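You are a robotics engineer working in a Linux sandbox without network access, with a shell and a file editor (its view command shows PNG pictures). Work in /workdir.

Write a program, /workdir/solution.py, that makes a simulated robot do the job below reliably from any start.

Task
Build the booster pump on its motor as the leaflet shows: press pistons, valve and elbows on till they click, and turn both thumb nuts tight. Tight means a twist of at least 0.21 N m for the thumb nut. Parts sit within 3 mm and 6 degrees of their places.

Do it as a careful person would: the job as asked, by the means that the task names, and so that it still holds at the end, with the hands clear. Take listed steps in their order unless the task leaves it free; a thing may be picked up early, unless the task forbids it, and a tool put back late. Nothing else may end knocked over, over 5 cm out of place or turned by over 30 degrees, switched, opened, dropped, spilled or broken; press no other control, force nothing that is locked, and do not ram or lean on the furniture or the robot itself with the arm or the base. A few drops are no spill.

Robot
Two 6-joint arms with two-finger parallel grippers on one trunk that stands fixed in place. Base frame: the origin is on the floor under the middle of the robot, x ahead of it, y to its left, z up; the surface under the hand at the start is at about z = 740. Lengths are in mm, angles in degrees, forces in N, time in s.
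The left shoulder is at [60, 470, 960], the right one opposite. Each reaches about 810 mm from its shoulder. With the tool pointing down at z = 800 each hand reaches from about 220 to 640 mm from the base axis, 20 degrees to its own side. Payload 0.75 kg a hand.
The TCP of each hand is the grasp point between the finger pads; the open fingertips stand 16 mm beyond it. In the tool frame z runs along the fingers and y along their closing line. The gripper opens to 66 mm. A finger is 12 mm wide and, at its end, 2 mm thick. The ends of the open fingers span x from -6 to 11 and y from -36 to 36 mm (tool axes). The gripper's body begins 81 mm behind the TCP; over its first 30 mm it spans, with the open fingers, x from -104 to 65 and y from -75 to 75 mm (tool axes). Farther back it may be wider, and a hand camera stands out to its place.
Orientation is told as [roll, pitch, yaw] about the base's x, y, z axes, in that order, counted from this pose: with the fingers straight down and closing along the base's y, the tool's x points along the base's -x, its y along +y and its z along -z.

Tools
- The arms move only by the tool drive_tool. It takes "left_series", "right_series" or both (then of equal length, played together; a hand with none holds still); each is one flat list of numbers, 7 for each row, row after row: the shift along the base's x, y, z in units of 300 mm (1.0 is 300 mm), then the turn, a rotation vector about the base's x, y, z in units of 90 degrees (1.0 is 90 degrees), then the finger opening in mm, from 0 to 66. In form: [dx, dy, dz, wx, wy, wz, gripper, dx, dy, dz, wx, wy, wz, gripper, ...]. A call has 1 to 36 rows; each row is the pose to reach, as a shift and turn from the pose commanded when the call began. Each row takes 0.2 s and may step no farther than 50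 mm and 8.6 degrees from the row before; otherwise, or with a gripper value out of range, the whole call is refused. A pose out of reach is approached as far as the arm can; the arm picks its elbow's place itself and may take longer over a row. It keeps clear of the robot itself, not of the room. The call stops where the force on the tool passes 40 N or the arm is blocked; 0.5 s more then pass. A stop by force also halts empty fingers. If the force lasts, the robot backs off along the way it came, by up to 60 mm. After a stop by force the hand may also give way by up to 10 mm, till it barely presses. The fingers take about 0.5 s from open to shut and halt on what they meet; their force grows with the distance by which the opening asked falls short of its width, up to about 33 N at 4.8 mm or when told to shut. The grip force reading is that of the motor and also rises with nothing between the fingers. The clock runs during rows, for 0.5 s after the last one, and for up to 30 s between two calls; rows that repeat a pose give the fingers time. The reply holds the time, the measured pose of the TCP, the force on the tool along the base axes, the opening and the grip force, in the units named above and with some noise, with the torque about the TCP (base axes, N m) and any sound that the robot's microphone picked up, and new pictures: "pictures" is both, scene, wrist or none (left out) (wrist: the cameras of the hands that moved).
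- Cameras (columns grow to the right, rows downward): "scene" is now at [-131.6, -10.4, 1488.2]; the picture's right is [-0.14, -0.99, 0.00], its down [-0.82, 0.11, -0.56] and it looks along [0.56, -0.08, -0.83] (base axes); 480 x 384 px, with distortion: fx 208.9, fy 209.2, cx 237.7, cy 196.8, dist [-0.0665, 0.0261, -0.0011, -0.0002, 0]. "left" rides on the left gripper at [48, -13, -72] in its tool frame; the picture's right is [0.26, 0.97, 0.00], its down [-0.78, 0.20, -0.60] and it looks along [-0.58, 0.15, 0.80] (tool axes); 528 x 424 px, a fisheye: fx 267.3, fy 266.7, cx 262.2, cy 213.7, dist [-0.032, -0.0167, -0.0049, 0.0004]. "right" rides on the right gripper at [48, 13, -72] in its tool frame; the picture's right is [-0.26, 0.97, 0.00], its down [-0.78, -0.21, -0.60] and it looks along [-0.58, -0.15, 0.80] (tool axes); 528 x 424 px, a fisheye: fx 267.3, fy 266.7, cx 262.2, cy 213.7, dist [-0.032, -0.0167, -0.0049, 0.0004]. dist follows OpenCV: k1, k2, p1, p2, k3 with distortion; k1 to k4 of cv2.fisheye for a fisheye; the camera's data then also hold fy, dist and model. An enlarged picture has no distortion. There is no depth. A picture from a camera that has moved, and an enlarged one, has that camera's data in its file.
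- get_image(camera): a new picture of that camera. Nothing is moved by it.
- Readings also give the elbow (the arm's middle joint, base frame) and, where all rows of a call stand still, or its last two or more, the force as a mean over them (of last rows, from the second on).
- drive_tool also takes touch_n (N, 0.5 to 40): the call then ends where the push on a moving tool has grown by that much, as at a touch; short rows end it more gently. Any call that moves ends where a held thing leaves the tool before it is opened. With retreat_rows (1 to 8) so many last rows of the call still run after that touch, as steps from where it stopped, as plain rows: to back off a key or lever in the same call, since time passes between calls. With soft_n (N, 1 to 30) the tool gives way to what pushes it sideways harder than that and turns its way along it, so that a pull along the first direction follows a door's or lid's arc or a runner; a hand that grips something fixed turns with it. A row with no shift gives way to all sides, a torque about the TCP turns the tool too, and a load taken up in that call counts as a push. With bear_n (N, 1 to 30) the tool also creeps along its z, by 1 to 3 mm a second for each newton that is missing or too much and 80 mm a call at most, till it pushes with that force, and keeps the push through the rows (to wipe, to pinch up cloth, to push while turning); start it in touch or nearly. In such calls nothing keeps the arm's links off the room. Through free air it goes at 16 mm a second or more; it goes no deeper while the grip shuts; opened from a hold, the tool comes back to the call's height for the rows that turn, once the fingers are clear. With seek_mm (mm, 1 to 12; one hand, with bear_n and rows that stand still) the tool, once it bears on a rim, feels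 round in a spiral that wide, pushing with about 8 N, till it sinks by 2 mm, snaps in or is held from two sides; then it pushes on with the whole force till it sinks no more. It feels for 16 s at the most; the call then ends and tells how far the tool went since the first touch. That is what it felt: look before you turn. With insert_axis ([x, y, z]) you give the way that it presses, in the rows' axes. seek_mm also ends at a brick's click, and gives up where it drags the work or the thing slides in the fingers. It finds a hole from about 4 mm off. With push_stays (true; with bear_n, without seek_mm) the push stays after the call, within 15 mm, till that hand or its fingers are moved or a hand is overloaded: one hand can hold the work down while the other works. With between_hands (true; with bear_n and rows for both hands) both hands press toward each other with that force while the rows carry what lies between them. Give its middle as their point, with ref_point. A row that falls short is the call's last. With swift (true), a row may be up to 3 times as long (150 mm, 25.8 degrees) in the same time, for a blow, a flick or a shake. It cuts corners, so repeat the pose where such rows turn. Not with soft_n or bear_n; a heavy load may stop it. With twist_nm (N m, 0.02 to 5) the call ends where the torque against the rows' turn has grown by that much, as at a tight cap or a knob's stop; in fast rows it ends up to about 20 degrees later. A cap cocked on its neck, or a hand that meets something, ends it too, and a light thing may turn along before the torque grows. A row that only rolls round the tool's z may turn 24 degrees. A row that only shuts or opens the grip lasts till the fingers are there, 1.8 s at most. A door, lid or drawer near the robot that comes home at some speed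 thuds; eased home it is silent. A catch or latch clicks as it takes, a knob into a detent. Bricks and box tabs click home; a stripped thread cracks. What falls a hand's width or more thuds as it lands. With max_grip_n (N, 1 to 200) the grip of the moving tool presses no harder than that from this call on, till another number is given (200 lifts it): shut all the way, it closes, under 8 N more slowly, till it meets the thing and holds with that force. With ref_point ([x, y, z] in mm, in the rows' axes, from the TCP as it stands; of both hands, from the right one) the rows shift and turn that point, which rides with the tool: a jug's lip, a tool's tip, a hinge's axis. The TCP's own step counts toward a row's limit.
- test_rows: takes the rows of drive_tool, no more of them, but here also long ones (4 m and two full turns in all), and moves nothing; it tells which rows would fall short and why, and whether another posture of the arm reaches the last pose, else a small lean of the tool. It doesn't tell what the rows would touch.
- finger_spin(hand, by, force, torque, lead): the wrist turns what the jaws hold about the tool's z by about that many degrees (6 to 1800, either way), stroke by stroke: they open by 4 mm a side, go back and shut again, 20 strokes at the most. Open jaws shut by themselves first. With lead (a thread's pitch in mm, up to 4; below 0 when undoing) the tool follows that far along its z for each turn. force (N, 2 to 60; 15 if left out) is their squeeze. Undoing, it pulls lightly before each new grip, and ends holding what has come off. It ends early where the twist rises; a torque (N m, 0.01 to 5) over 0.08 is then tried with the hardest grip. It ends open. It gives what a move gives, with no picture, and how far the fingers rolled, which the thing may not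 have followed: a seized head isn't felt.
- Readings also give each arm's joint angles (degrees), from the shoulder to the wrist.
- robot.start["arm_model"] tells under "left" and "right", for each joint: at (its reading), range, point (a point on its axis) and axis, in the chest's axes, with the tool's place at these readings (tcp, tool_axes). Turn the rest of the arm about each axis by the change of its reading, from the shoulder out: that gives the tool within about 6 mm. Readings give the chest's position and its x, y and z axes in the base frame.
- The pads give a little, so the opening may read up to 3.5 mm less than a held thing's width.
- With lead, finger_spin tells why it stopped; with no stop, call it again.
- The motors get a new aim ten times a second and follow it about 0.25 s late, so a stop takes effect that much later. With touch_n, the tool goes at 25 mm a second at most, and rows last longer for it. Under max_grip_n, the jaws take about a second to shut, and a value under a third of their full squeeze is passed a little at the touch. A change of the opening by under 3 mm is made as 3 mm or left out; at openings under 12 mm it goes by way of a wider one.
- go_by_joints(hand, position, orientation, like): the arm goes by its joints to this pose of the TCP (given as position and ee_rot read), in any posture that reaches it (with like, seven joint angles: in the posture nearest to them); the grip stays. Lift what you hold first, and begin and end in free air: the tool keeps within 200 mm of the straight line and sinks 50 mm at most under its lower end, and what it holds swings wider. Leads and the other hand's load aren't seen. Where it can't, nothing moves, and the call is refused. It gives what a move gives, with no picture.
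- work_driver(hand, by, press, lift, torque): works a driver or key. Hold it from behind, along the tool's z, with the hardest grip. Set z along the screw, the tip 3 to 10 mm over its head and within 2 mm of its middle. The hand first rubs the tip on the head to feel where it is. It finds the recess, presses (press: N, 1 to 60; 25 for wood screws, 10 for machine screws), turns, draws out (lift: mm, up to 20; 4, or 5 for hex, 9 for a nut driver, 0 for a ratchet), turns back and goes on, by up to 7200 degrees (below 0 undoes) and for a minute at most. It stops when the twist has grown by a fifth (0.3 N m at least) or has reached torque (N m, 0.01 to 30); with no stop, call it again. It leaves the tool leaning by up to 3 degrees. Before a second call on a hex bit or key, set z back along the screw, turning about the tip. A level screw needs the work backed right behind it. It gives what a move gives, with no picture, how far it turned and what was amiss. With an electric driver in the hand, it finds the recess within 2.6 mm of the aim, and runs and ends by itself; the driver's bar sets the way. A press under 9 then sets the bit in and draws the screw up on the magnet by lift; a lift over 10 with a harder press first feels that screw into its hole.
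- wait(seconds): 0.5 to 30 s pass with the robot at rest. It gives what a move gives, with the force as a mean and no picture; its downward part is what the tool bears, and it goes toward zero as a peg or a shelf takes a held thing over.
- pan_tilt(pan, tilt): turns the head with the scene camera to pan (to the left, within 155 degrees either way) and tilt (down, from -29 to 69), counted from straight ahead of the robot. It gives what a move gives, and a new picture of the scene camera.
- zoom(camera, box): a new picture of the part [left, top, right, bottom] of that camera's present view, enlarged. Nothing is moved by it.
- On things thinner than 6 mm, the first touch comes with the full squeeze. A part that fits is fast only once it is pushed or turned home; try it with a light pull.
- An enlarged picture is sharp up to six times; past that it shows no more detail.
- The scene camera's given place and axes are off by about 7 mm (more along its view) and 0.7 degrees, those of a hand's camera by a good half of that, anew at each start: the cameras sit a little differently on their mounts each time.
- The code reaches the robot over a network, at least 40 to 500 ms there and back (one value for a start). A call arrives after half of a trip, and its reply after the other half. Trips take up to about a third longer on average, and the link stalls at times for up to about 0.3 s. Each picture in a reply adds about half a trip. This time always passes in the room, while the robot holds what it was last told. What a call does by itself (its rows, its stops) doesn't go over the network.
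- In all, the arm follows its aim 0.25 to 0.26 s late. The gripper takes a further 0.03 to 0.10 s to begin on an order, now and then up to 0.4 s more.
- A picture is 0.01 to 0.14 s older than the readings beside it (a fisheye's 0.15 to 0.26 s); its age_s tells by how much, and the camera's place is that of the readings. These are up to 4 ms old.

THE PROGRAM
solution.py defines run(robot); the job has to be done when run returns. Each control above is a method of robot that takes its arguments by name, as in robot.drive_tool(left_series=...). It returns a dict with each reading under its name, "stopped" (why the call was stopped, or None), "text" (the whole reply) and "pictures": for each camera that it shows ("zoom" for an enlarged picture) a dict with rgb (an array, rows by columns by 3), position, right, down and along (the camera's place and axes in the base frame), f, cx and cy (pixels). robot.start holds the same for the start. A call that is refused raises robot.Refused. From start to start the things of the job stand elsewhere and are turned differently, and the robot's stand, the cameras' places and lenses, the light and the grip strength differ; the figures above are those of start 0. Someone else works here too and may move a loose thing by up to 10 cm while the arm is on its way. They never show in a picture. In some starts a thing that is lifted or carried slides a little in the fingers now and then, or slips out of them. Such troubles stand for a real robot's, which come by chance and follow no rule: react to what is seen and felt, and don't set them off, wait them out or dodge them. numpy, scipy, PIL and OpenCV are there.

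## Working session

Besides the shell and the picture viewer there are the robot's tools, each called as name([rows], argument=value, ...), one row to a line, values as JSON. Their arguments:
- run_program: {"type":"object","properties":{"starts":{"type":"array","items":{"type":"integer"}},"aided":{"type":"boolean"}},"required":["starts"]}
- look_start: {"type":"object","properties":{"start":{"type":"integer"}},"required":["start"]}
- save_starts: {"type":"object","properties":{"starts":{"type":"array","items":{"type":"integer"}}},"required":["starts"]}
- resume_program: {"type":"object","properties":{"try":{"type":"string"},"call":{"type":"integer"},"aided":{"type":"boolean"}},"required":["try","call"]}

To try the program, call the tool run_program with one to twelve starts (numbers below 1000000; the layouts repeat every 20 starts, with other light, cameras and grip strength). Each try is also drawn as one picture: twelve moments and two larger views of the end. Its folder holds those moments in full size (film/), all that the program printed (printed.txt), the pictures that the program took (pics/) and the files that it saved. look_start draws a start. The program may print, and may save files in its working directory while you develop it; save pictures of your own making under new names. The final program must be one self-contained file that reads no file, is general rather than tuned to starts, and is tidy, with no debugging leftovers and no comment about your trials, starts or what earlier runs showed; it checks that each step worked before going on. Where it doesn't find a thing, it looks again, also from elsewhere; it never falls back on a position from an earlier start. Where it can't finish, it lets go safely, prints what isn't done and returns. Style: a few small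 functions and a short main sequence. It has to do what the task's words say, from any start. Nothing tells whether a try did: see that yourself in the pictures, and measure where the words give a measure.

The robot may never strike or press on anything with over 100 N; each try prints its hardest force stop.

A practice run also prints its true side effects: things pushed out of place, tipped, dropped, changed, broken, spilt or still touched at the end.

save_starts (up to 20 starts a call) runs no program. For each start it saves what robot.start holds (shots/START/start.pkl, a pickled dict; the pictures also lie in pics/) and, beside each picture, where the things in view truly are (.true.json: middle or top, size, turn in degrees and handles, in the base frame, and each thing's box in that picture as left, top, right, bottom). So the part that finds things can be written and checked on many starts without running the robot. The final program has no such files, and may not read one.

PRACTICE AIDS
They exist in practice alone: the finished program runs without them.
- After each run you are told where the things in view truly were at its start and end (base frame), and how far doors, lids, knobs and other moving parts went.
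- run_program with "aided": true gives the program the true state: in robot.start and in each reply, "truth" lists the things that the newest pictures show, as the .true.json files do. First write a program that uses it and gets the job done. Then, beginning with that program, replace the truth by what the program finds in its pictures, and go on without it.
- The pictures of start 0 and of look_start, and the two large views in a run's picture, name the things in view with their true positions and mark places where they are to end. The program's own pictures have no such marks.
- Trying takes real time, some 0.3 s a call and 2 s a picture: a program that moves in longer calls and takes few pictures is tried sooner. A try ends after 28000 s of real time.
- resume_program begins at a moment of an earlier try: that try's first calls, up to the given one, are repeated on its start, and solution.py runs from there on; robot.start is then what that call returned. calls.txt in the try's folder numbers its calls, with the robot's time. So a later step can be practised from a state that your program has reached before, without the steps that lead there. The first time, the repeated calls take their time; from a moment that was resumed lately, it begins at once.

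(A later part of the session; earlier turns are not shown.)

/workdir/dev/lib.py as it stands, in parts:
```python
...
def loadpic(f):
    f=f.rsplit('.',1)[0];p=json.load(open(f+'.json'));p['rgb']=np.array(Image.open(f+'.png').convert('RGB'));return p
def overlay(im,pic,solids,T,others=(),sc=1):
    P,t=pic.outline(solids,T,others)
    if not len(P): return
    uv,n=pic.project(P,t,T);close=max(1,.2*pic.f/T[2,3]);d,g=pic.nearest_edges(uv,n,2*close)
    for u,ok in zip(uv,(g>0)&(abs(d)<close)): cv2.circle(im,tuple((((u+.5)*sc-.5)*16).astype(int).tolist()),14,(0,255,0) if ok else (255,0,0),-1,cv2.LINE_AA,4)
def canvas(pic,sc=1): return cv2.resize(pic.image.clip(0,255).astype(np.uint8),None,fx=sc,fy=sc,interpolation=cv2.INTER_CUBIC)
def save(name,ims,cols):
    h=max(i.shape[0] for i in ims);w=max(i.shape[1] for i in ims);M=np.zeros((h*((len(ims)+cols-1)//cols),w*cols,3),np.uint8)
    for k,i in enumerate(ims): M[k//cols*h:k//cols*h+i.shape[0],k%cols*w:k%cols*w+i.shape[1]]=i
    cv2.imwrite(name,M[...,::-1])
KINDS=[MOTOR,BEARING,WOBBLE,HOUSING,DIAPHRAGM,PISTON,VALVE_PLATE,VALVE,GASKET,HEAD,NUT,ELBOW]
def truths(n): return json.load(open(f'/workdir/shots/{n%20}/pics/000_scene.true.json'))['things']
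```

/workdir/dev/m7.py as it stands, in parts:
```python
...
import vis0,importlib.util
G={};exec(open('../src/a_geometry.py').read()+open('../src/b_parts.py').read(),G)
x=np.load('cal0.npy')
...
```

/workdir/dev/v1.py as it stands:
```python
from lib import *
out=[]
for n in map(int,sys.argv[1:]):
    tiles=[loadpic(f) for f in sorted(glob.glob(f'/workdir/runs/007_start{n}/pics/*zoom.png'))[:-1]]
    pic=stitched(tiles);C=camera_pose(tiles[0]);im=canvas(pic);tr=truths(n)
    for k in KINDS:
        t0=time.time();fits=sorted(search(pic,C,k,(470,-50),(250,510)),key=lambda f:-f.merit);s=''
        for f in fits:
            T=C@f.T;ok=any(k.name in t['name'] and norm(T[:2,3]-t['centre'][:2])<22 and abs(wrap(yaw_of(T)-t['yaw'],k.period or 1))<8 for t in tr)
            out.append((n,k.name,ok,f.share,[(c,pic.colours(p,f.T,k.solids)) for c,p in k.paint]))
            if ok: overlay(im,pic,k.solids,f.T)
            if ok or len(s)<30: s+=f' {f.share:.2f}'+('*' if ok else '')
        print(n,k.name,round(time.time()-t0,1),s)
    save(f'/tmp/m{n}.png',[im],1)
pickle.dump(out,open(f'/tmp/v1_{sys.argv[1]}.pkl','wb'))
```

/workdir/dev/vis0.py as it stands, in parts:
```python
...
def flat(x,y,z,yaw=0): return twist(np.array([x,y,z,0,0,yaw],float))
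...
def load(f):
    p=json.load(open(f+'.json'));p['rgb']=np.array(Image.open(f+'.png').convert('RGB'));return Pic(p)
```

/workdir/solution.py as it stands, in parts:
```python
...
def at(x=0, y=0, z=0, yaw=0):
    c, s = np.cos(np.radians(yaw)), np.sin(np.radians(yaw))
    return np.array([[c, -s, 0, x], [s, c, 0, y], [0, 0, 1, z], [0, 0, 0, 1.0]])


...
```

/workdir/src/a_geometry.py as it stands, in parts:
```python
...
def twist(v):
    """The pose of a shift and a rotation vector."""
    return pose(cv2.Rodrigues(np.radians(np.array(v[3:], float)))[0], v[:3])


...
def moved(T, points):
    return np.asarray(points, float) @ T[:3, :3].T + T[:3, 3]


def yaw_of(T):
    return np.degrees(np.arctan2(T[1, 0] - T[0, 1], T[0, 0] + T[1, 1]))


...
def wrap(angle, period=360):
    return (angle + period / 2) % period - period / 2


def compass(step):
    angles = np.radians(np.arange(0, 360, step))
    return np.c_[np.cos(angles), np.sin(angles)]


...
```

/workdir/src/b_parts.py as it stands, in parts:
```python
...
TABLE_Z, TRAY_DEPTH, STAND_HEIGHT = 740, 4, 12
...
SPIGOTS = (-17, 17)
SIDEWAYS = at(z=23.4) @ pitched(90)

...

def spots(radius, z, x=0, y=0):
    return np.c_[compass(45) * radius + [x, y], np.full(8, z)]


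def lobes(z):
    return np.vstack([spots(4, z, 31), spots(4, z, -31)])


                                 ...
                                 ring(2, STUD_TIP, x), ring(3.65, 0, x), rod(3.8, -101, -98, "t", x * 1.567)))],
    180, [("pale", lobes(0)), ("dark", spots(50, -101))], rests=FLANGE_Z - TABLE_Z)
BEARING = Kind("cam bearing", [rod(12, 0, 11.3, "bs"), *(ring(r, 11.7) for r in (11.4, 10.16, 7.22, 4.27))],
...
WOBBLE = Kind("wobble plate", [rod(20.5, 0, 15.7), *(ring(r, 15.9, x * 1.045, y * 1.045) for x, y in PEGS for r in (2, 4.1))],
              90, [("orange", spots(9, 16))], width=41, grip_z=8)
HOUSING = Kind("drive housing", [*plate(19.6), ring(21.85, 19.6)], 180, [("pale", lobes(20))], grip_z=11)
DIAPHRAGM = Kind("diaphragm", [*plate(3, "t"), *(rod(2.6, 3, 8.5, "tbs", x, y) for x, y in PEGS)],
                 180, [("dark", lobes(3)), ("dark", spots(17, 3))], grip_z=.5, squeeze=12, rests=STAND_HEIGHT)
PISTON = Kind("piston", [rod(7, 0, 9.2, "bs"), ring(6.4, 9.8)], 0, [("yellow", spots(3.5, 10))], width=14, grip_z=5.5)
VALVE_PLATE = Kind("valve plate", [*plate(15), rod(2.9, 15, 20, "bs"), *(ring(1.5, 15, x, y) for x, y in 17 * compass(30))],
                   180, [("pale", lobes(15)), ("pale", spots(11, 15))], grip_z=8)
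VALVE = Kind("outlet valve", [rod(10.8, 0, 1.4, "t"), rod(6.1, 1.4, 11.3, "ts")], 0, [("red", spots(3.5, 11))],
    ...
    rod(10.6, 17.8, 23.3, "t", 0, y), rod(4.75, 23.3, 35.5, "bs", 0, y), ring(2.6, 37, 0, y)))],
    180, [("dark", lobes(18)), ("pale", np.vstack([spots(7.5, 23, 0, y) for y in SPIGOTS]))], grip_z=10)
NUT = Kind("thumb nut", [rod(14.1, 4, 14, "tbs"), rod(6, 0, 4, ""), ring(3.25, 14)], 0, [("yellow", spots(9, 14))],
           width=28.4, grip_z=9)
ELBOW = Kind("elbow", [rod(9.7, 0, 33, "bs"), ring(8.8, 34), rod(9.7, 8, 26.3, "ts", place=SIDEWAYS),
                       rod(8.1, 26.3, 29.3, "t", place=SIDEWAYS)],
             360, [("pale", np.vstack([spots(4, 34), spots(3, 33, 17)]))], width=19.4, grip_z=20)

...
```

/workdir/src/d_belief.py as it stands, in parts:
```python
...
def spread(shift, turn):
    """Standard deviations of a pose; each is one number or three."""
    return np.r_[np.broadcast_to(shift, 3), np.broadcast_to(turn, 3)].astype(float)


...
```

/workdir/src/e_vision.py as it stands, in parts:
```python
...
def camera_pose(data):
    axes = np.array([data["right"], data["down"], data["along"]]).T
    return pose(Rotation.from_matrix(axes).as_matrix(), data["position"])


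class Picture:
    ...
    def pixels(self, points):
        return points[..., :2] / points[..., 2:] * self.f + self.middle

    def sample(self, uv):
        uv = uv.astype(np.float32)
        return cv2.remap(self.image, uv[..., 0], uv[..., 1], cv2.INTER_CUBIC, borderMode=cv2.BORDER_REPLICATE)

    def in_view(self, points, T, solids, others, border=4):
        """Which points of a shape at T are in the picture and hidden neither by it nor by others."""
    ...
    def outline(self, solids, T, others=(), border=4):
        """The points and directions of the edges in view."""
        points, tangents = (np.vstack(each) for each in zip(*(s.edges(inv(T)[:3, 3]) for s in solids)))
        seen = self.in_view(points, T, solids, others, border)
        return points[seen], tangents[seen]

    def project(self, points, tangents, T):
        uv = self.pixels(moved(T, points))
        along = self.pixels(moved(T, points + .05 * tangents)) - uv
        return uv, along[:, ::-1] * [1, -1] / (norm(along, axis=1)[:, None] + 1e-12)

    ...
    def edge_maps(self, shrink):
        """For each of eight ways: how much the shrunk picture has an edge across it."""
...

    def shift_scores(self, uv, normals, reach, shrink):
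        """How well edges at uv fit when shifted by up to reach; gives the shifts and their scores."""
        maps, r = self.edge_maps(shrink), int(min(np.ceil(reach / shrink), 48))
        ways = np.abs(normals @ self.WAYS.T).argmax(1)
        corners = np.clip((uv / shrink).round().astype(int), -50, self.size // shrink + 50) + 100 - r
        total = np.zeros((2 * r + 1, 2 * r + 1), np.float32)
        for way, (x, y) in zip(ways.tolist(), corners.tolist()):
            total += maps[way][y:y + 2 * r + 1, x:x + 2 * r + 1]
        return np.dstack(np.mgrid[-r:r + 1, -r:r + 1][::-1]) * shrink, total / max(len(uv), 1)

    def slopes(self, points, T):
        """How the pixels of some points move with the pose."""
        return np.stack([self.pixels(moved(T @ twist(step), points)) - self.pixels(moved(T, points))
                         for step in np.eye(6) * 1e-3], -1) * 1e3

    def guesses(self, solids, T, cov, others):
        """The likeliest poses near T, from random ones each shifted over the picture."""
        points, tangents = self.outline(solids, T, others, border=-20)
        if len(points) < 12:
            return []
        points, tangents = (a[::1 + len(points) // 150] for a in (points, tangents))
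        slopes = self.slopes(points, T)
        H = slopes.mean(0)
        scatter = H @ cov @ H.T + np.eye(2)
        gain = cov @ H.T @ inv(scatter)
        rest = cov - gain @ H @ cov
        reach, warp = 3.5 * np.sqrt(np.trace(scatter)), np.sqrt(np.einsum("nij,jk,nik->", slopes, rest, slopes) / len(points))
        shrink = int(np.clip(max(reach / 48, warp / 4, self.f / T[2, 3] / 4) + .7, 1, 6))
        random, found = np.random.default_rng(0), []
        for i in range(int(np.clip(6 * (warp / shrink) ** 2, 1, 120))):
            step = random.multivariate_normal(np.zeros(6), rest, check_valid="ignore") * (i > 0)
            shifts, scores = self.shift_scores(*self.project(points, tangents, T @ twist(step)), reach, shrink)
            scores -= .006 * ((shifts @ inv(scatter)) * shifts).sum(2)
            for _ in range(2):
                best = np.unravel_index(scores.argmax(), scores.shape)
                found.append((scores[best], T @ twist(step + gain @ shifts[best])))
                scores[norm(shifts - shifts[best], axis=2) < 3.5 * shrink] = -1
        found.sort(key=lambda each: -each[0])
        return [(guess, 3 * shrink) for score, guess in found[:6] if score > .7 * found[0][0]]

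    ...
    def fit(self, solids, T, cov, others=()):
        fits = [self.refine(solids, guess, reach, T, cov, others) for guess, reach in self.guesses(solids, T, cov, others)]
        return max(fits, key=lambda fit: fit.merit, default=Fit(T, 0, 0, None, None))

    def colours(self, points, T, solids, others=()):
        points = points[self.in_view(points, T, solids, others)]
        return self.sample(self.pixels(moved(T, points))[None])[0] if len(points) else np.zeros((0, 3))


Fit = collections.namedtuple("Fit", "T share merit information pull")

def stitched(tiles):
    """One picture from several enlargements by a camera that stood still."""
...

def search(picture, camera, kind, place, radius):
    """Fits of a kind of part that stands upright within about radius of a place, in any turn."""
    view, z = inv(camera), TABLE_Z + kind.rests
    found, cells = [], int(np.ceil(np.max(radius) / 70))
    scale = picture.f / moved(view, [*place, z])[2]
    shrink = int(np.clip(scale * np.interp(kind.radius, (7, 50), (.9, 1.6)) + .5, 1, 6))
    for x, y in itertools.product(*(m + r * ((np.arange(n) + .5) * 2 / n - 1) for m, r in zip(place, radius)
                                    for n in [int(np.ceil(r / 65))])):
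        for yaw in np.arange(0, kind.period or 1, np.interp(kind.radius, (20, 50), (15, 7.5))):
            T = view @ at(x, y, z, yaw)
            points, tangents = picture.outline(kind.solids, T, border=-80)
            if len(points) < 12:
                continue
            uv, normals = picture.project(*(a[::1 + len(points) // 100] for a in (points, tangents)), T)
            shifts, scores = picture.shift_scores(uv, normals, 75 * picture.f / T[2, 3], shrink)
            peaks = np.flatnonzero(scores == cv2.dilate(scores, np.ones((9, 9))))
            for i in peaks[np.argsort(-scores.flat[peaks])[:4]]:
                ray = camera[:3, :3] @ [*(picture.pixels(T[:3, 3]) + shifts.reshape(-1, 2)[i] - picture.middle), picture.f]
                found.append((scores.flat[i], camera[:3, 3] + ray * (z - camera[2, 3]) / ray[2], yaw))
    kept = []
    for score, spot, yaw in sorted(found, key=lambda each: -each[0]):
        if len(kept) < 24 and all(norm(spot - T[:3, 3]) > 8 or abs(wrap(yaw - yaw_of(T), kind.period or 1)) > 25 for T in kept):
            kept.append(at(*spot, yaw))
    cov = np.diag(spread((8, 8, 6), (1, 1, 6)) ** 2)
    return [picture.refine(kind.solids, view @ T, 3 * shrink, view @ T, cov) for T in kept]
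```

View /tmp/a.png

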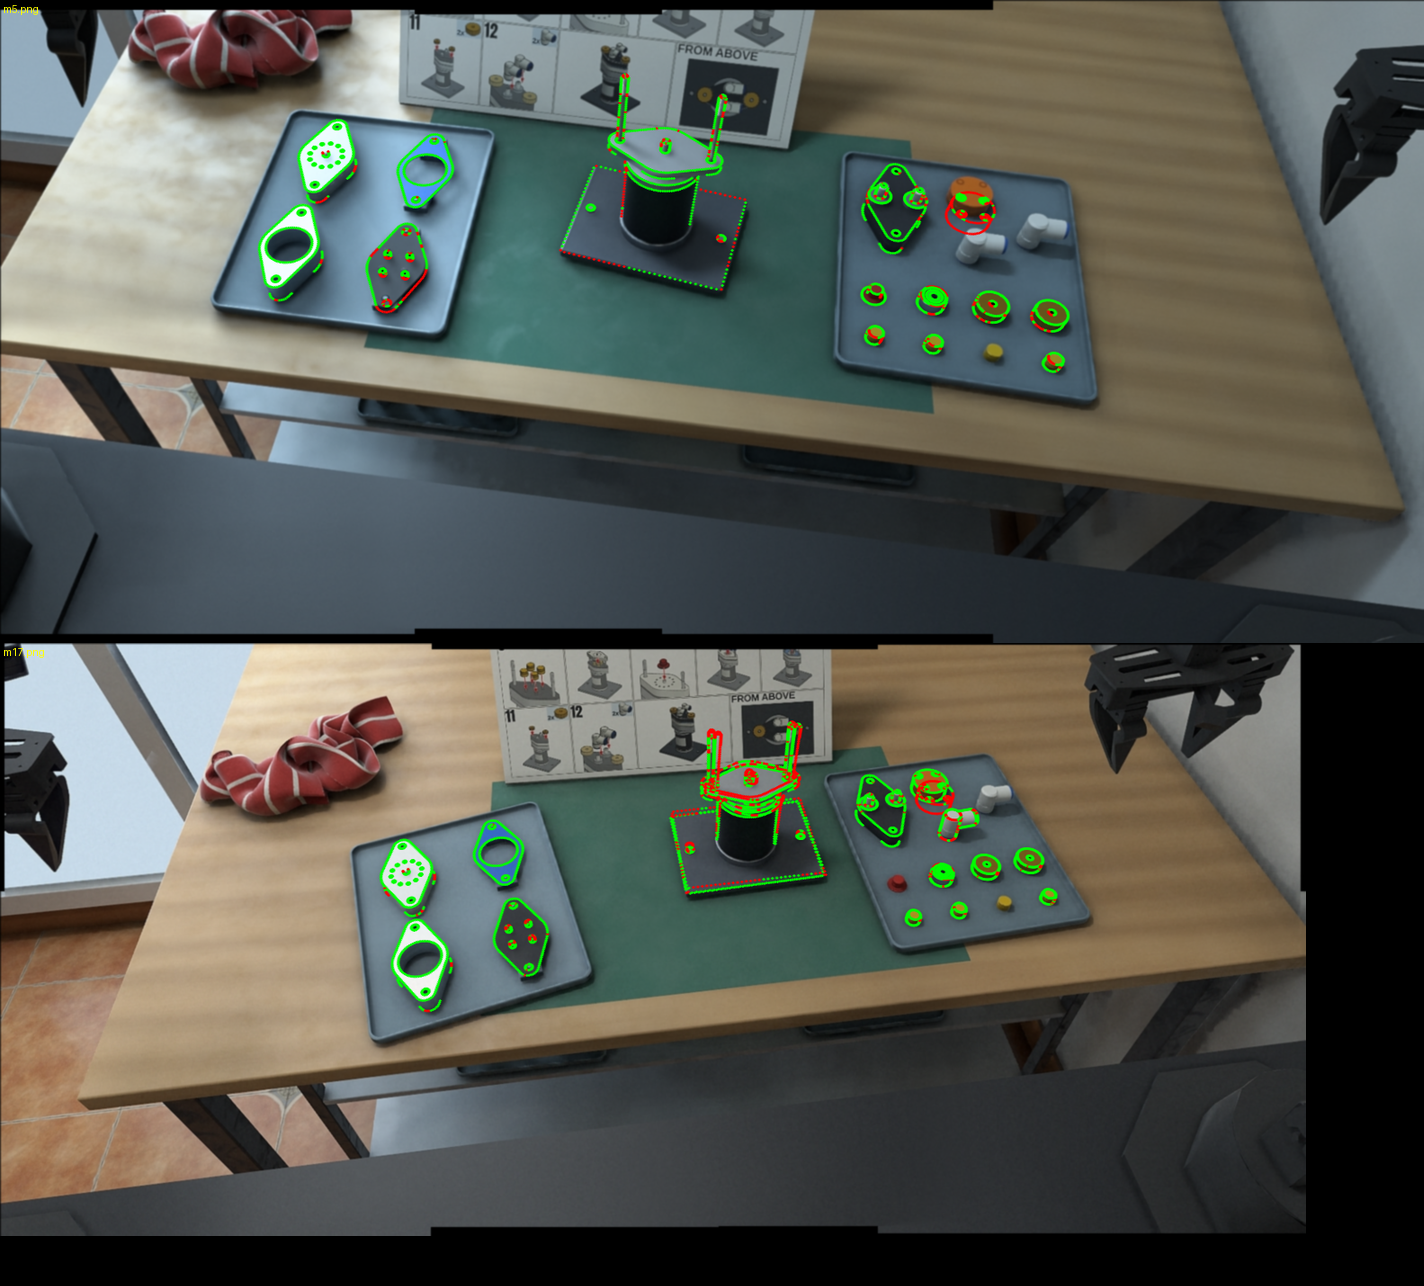

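```bash
cd /workdir/dev && export OMP_NUM_THREADS=1 && sed -i 's/<22 and/<30 and/' v1.py && (python3 v1.py 1 2 5 7 > /tmp/o1 2>&1 & python3 v1.py 9 12 17 19 >/tmp/o2; wait); python3 - <<'E'
import pickle,numpy as np,collections
np.set_printoptions(precision=2,suppress=True,linewidth=200)
O=pickle.load(open('/tmp/v1_1.pkl','rb'))+pickle.load(open('/tmp/v1_9.pkl','rb'))
D=collections.defaultdict(dict)
for n,k,ok,sh,cs in O:
    if ok and sh>.6:
        for i,(c,v) in enumerate(cs):
            if len(v): D[k,c,i][n]=np.median(v,0).round().astype(int).tolist()
for k,v in D.items(): print(k,' '.join(f'{n}:{",".join(map(str,c))}' for n,c in v.items()))
E
```

```text
('motor', 'pale', 0) 1:169,176,175 2:159,166,167 5:129,148,162 7:178,178,168 9:126,132,133 12:178,188,203 17:126,131,133 19:113,118,122
('motor', 'dark', 1) 1:67,72,75 2:73,79,84 5:61,74,87 7:83,87,85 9:60,67,71 12:83,92,105 17:65,71,77 19:53,59,66
('cam bearing', 'grey', 0) 1:112,114,110 2:102,104,101 5:94,104,109 7:132,130,118 9:103,105,102 12:144,148,155 17:109,112,111 19:98,100,102
('wobble plate', 'orange', 0) 1:187,99,34 2:183,97,34 5:159,92,36 9:165,86,29 12:235,135,54 17:177,95,34 19:163,86,32
('piston', 'yellow', 0) 1:186,155,34 2:178,150,36 5:155,143,38 9:159,131,27 12:223,191,53 17:166,141,33 19:157,132,31
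('valve plate', 'pale', 0) 1:243,249,242 2:234,240,234 5:232,251,255 7:245,243,232 9:217,227,223 12:255,251,249 17:225,232,232 19:246,252,254
('valve plate', 'pale', 1) 1:242,248,241 2:233,238,233 5:232,252,255 7:244,241,230 9:215,224,220 12:255,251,249 17:223,231,232 19:245,251,254
('pump head', 'dark', 0) 1:49,51,52 2:47,49,51 5:39,46,53 7:56,57,54 9:43,45,46 12:65,69,77 17:45,47,50 19:40,42,46
('thumb nut', 'yellow', 0) 1:119,92,27 2:112,87,26 5:99,85,29 7:136,101,27 9:105,82,24 12:148,118,41 17:113,89,28 19:102,80,24
('drive housing', 'pale', 0) 2:251,253,250 5:243,253,255 7:254,250,247 9:231,245,249 12:255,251,249 17:240,242,241 19:254,255,255
('diaphragm', 'dark', 0) 2:60,63,64 5:83,99,112 7:67,67,65 9:56,60,62 12:74,79,88 17:57,61,64 19:62,70,79
('diaphragm', 'dark', 1) 2:59,62,63 5:77,93,105 7:66,66,63 9:55,59,62 12:75,80,88 17:57,60,63 19:61,68,77
('head gasket', 'blue', 0) 2:59,106,186 5:87,152,252 7:64,117,194 9:52,97,174 12:72,133,236 17:58,108,192 19:63,116,214
('elbow', 'pale', 0) 5:161,182,191 7:214,212,191 12:239,243,245 17:179,184,182 19:166,171,172
```

```bash
cd /workdir && python3 - <<'E'
s=open('src/b_parts.py').read()
s=s.replace('''def spots(radius, z, x=0, y=0):
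    return np.c_[compass(45) * radius + [x, y], np.full(8, z)]
''','''def spots(radius, z, x=0, y=0):
    return np.c_[compass(45) * radius + [x, y], np.full(8, z + .5)]
''')
s=s.replace('''SIDEWAYS = ''','''WHITE, PALE, GREY, DARK, BLACK = (228, 232, 232), (165, 170, 172), (108, 110, 108), (64, 68, 72), (46, 48, 51)
ORANGE, YELLOW, BRASS, RED, BLUE = (180, 97, 35), (175, 148, 34), (117, 92, 27), (140, 35, 35), (62, 115, 200)
SIDEWAYS = ''')
for a,b in (('("pale", lobes(0)), ("dark", spots(50, -101))','(PALE, lobes(0)), (DARK, spots(50, -101))'),('"grey"','GREY'),('"orange"','ORANGE'),('"pale", lobes(20)','WHITE, lobes(20)'),
  ('("dark", lobes(3)), ("dark", spots(17, 3))','(DARK, np.vstack([lobes(3), spots(5, 3)]))'),('"yellow", spots(3.5','YELLOW, spots(3.5'),('("pale", lobes(15)), ("pale", spots(11, 15))','(WHITE, lobes(15)), (WHITE, spots(11, 15))'),
  ('"red"','RED'),('"blue"','BLUE'),('("dark", lobes(18)), ("pale", np','(BLACK, lobes(18)), (GREY, np'),('"yellow", spots(9','BRASS, spots(9'),('"pale", np.vstack([spots(4, 34)','PALE, np.vstack([spots(4, 34)')):
    assert a in s,a
    s=s.replace(a,b)
open('src/b_parts.py','w').write(s)
s=open('src/e_vision.py').read()
a=s.index('    def shift_scores');b=s.index('    def slopes')
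s=s[:a]+'''    def colour_map(self, colour, shrink):
        if (colour, shrink) not in self.maps:
            self.maps[colour, shrink] = np.pad(likeness(self.image[::shrink, ::shrink], colour), 100)
        return self.maps[colour, shrink]

    def shifted(self, maps, uv, reach, shrink):
        """The mean of the maps, each at its pixel, for all shifts up to reach; gives the shifts too."""
        r = int(min(np.ceil(reach / shrink), 48))
        corners = np.clip((uv / shrink).round().astype(int), -50, self.size // shrink + 50) + 100 - r
        total = np.zeros((2 * r + 1, 2 * r + 1), np.float32)
        for values, (x, y) in zip(maps, corners.tolist()):
            total += values[y:y + 2 * r + 1, x:x + 2 * r + 1]
        return np.dstack(np.mgrid[-r:r + 1, -r:r + 1][::-1]) * shrink, total / len(uv)

    def shifted_edges(self, points, tangents, T, reach, shrink):
        uv, normals = self.project(points, tangents, T)
        maps = self.edge_maps(shrink)
        return self.shifted([maps[way] for way in np.abs(normals @ self.WAYS.T).argmax(1)], uv, reach, shrink)

    def shifted_paint(self, paint, T, reach, shrink):
        return np.mean([self.shifted(itertools.repeat(self.colour_map(colour, shrink)), self.pixels(moved(T, points)),
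                                     reach, shrink)[1] for colour, points in paint], 0)

'''+s[b:]
s=s.replace('self.shift_scores(*self.project(points, tangents, T @ twist(step)), reach, shrink)','self.shifted_edges(points, tangents, T @ twist(step), reach, shrink)')
a=s.index('    def colours(');b=s.index('Fit = coll')
s=s[:a]+'''    def painted(self, paint, T):
        """How well the colours of a part at T are there, from 0 to 1."""
        return np.mean([np.median(likeness(self.sample(self.pixels(moved(T, points))[None]), colour))
                        for colour, points in paint])


def likeness(rgb, colour):
    red, green, blue = np.moveaxis(np.log((np.maximum(rgb, 0) + 8) / np.add(colour, 8)), -1, 0)
    return 1 / (1 + ((red - green) / .25) ** 2 + ((green - blue) / .35) ** 2 + (green / .6) ** 2)


'''+s[b:]
a=s.index('def search(')
s=s[:a]+'''def search(picture, camera, kind, place, extent):
    """Where a kind of part may stand upright in a rectangle of the table: scores and fits, the best first."""
    view, z = inv(camera), TABLE_Z + kind.rests
    scale = picture.f / moved(view, [*place, z])[2]
    shrink = int(np.clip(scale * np.interp(kind.radius, (7, 50), (.9, 1.6)) + .5, 1, 6))
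    cells = [middle + half * ((np.arange(n) + .5) * 2 / n - 1)
             for middle, half, n in zip(place, extent, np.ceil(np.divide(extent, 35 * shrink / scale)))]
    found, kept = [], []
    for x, y, yaw in itertools.product(*cells, np.arange(0, kind.period or 1, np.interp(kind.radius, (20, 50), (15, 7.5)))):
        T = view @ at(x, y, z, yaw)
        points, tangents = picture.outline(kind.solids, T, border=-80)
        if len(points) < 12:
            continue
        shifts, scores = picture.shifted_edges(*(a[::1 + len(points) // 100] for a in (points, tangents)), T, 999, shrink)
        scores *= picture.shifted_paint(kind.paint, T, 999, shrink)
        peaks = np.flatnonzero(scores == cv2.dilate(scores, np.ones((9, 9))))
        for i in peaks[np.argsort(-scores.flat[peaks])[:5]]:
            ray = camera[:3, :3] @ [*(picture.pixels(T[:3, 3]) + shifts.reshape(-1, 2)[i] - picture.middle), picture.f]
            found.append((scores.flat[i], camera[:3, 3] + ray * (z - camera[2, 3]) / ray[2], yaw))
    for score, spot, yaw in sorted(found, key=lambda each: -each[0])[:400]:
        if len(kept) < 14 and all(norm(spot - T[:3, 3]) > 10 or abs(wrap(yaw - yaw_of(T), kind.period or 1)) > 25 for T in kept):
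            kept.append(at(*spot, yaw))
    fits = [picture.fit(kind.solids, view @ T, np.diag(spread((4, 4, 4), (1, 1, 5)) ** 2)) for T in kept]
    return sorted(((fit.share * picture.painted(kind.paint, fit.T), fit) for fit in fits), key=lambda each: -each[0])


'''
open('src/e_vision.py','w').write(s)
E
cat > dev/v1.py <<'E'
from lib import *
for n in map(int,sys.argv[1:]):
    tiles=[loadpic(f) for f in sorted(glob.glob(f'/workdir/runs/007_start{n}/pics/*zoom.png'))[:-1]]
    pic=stitched(tiles);C=camera_pose(tiles[0]);im=canvas(pic);tr=truths(n);t0=time.time();line=''
    for k in KINDS:
        fits=search(pic,C,k,(470,-50),(250,510));s='';got=[]
        for sc,f in fits:
            T=C@f.T
            if any(norm(T[:2,3]-g)<14 for g in got): continue
            got.append(T[:2,3])
            if len(got)<={PISTON:4,NUT:2,ELBOW:2}.get(k,1): overlay(im,pic,k.solids,f.T);s+=f' {sc:.2f}'
            else: s+=f'|{sc:.2f}';break
        line+=' '+k.name[-4:]+s
    print(n,round(time.time()-t0),line)
    save(f'/tmp/m{n}.png',[im],1)
E
cd dev; export OMP_NUM_THREADS=1; (python3 v1.py 1 2 5 7 > /tmp/o1 2>&1 & python3 v1.py 9 12 17 19; wait; cat /tmp/o1)
```

```text
9 32  otor 0.74|0.24 ring 0.86|0.55 late 0.92|0.10 sing 0.94|0.70 ragm 0.80|0.40 ston 0.86 0.84 0.82 0.75|0.18 late 0.94|0.36 alve 0.47|0.15 sket 0.91|0.11 head 0.81|0.37  nut 0.94 0.91|0.12 lbow 0.78 0.75|0.52
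12 25  otor 0.69|0.22 ring 0.70|0.53 late 0.67|0.08 sing 0.94|0.62 ragm 0.76|0.56 ston 0.66 0.63 0.62 0.62|0.18 late 0.93|0.42 alve 0.33|0.11 sket 0.92|0.18 head 0.65|0.31  nut 0.76 0.75|0.12 lbow 0.64 0.60|0.58
17 28  otor 0.74|0.45 ring 0.86|0.54 late 0.92|0.09 sing 0.97|0.67 ragm 0.81|0.47 ston 0.96 0.94 0.90 0.89|0.15 late 0.94|0.38 alve 0.55|0.15 sket 0.96|0.11 head 0.86|0.37  nut 0.94 0.92|0.10 lbow 0.71 0.69|0.46
19 30  otor 0.67|0.19 ring 0.80|0.47 late 0.89|0.78 sing 0.95|0.65 ragm 0.75|0.40 ston 0.90 0.89 0.86 0.83|0.13 late 0.91|0.35 alve 0.56|0.13 sket 0.95|0.13 head 0.80|0.35  nut 0.79 0.73|0.11 lbow 0.65 0.59|0.50
1 38  otor 0.80|0.26 ring 0.76|0.58 late 0.90|0.10 sing 0.96|0.67 ragm 0.85|0.46 ston 0.86 0.85 0.85 0.79|0.18 late 0.96|0.38 alve 0.49|0.17 sket 0.97|0.17 head 0.84|0.35  nut 0.98 0.94|0.11 lbow 0.79 0.74|0.49
2 38  otor 0.78|0.22 ring 0.84|0.55 late 0.82|0.09 sing 0.97|0.68 ragm 0.78|0.49 ston 0.85 0.83 0.82 0.82|0.15 late 0.94|0.38 alve 0.46|0.14 sket 0.95|0.14 head 0.80|0.32  nut 0.92 0.88|0.11 lbow 0.71 0.64|0.51
5 32  otor 0.60|0.18 ring 0.67|0.42 late 0.83|0.05 sing 0.95|0.63 ragm 0.54|0.34 ston 0.70 0.68 0.66 0.57|0.13 late 0.88|0.87 alve 0.36|0.10 sket 0.80|0.15 head 0.63|0.25  nut 0.66 0.64|0.12 lbow 0.60 0.56|0.49
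7 31  otor 0.70|0.25 ring 0.77|0.50 late 0.87|0.86 sing 0.96|0.65 ragm 0.76|0.49 ston 0.85 0.77 0.72 0.71|0.21 late 0.93|0.40 alve 0.50|0.19 sket 0.97|0.14 head 0.79|0.33  nut 0.86 0.86|0.13 lbow 0.57 0.54|0.45
```

```bash
cd /workdir/dev && cat > v2.py <<'E'
from lib import *
ims=[]
for n in (1,2,5,7,9,12,17,19):
    tiles=[loadpic(f) for f in sorted(glob.glob(f'/workdir/runs/007_start{n}/pics/*zoom.png'))[:-1]]
    pic=stitched(tiles);C=camera_pose(tiles[0]);tr={t['name']:t for t in truths(n)};m=tr['pump motor']
    T=search(pic,C,MOTOR,m['centre'][:2],(20,20))[0][1].T
    if abs(wrap(yaw_of(C@T)-m['yaw']))>90: T=T@at(yaw=180)
    a,z=np.meshgrid(np.radians(np.arange(-180,180)),np.arange(0,-110,-1.));P=np.dstack([33.4*np.cos(a),33.4*np.sin(a),z])
    im=pic.sample(pic.pixels(moved(T,P)));v=pic.in_view(P.reshape(-1,3)*[1.01,1.01,1],T,MOTOR.solids,()).reshape(a.shape);im[~v]=(80,0,80);ims.append(im.clip(0,255))
    f=search(pic,C,VALVE,tr['outlet valve']['centre'][:2],(20,20))[0][1];print(n,f.share,pic.sample(pic.pixels(moved(f.T,VALVE.paint[0][1]))[None])[0].mean(0),(C@T)[:3,3]-m['centre'])
save('/tmp/a.png',ims,3)
E
python3 v2.py
```

```text
1 0.90625 [151.05  47.98  42.44] [-2.75 -8.26 18.45]
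2 0.8421052631578947 [143.41  46.1   42.24] [ 8.56 -1.64 27.39]
5 0.8736842105263158 [125.41  43.57  43.75] [17.71 -9.96 16.7 ]
7 0.9157894736842105 [169.95  51.39  42.24] [-1.26 11.28 21.65]
9 0.8333333333333334 [130.46  40.3   35.98] [-5.03 -4.81 27.75]
12 0.8404255319148937 [190.44  64.83  64.37] [12.02  6.16 29.87]
17 0.925531914893617 [140.6   43.68  39.89] [ 3.04 -6.05 16.15]
19 0.8631578947368421 [129.01  39.32  36.99] [-0.11  2.42 13.61]
```

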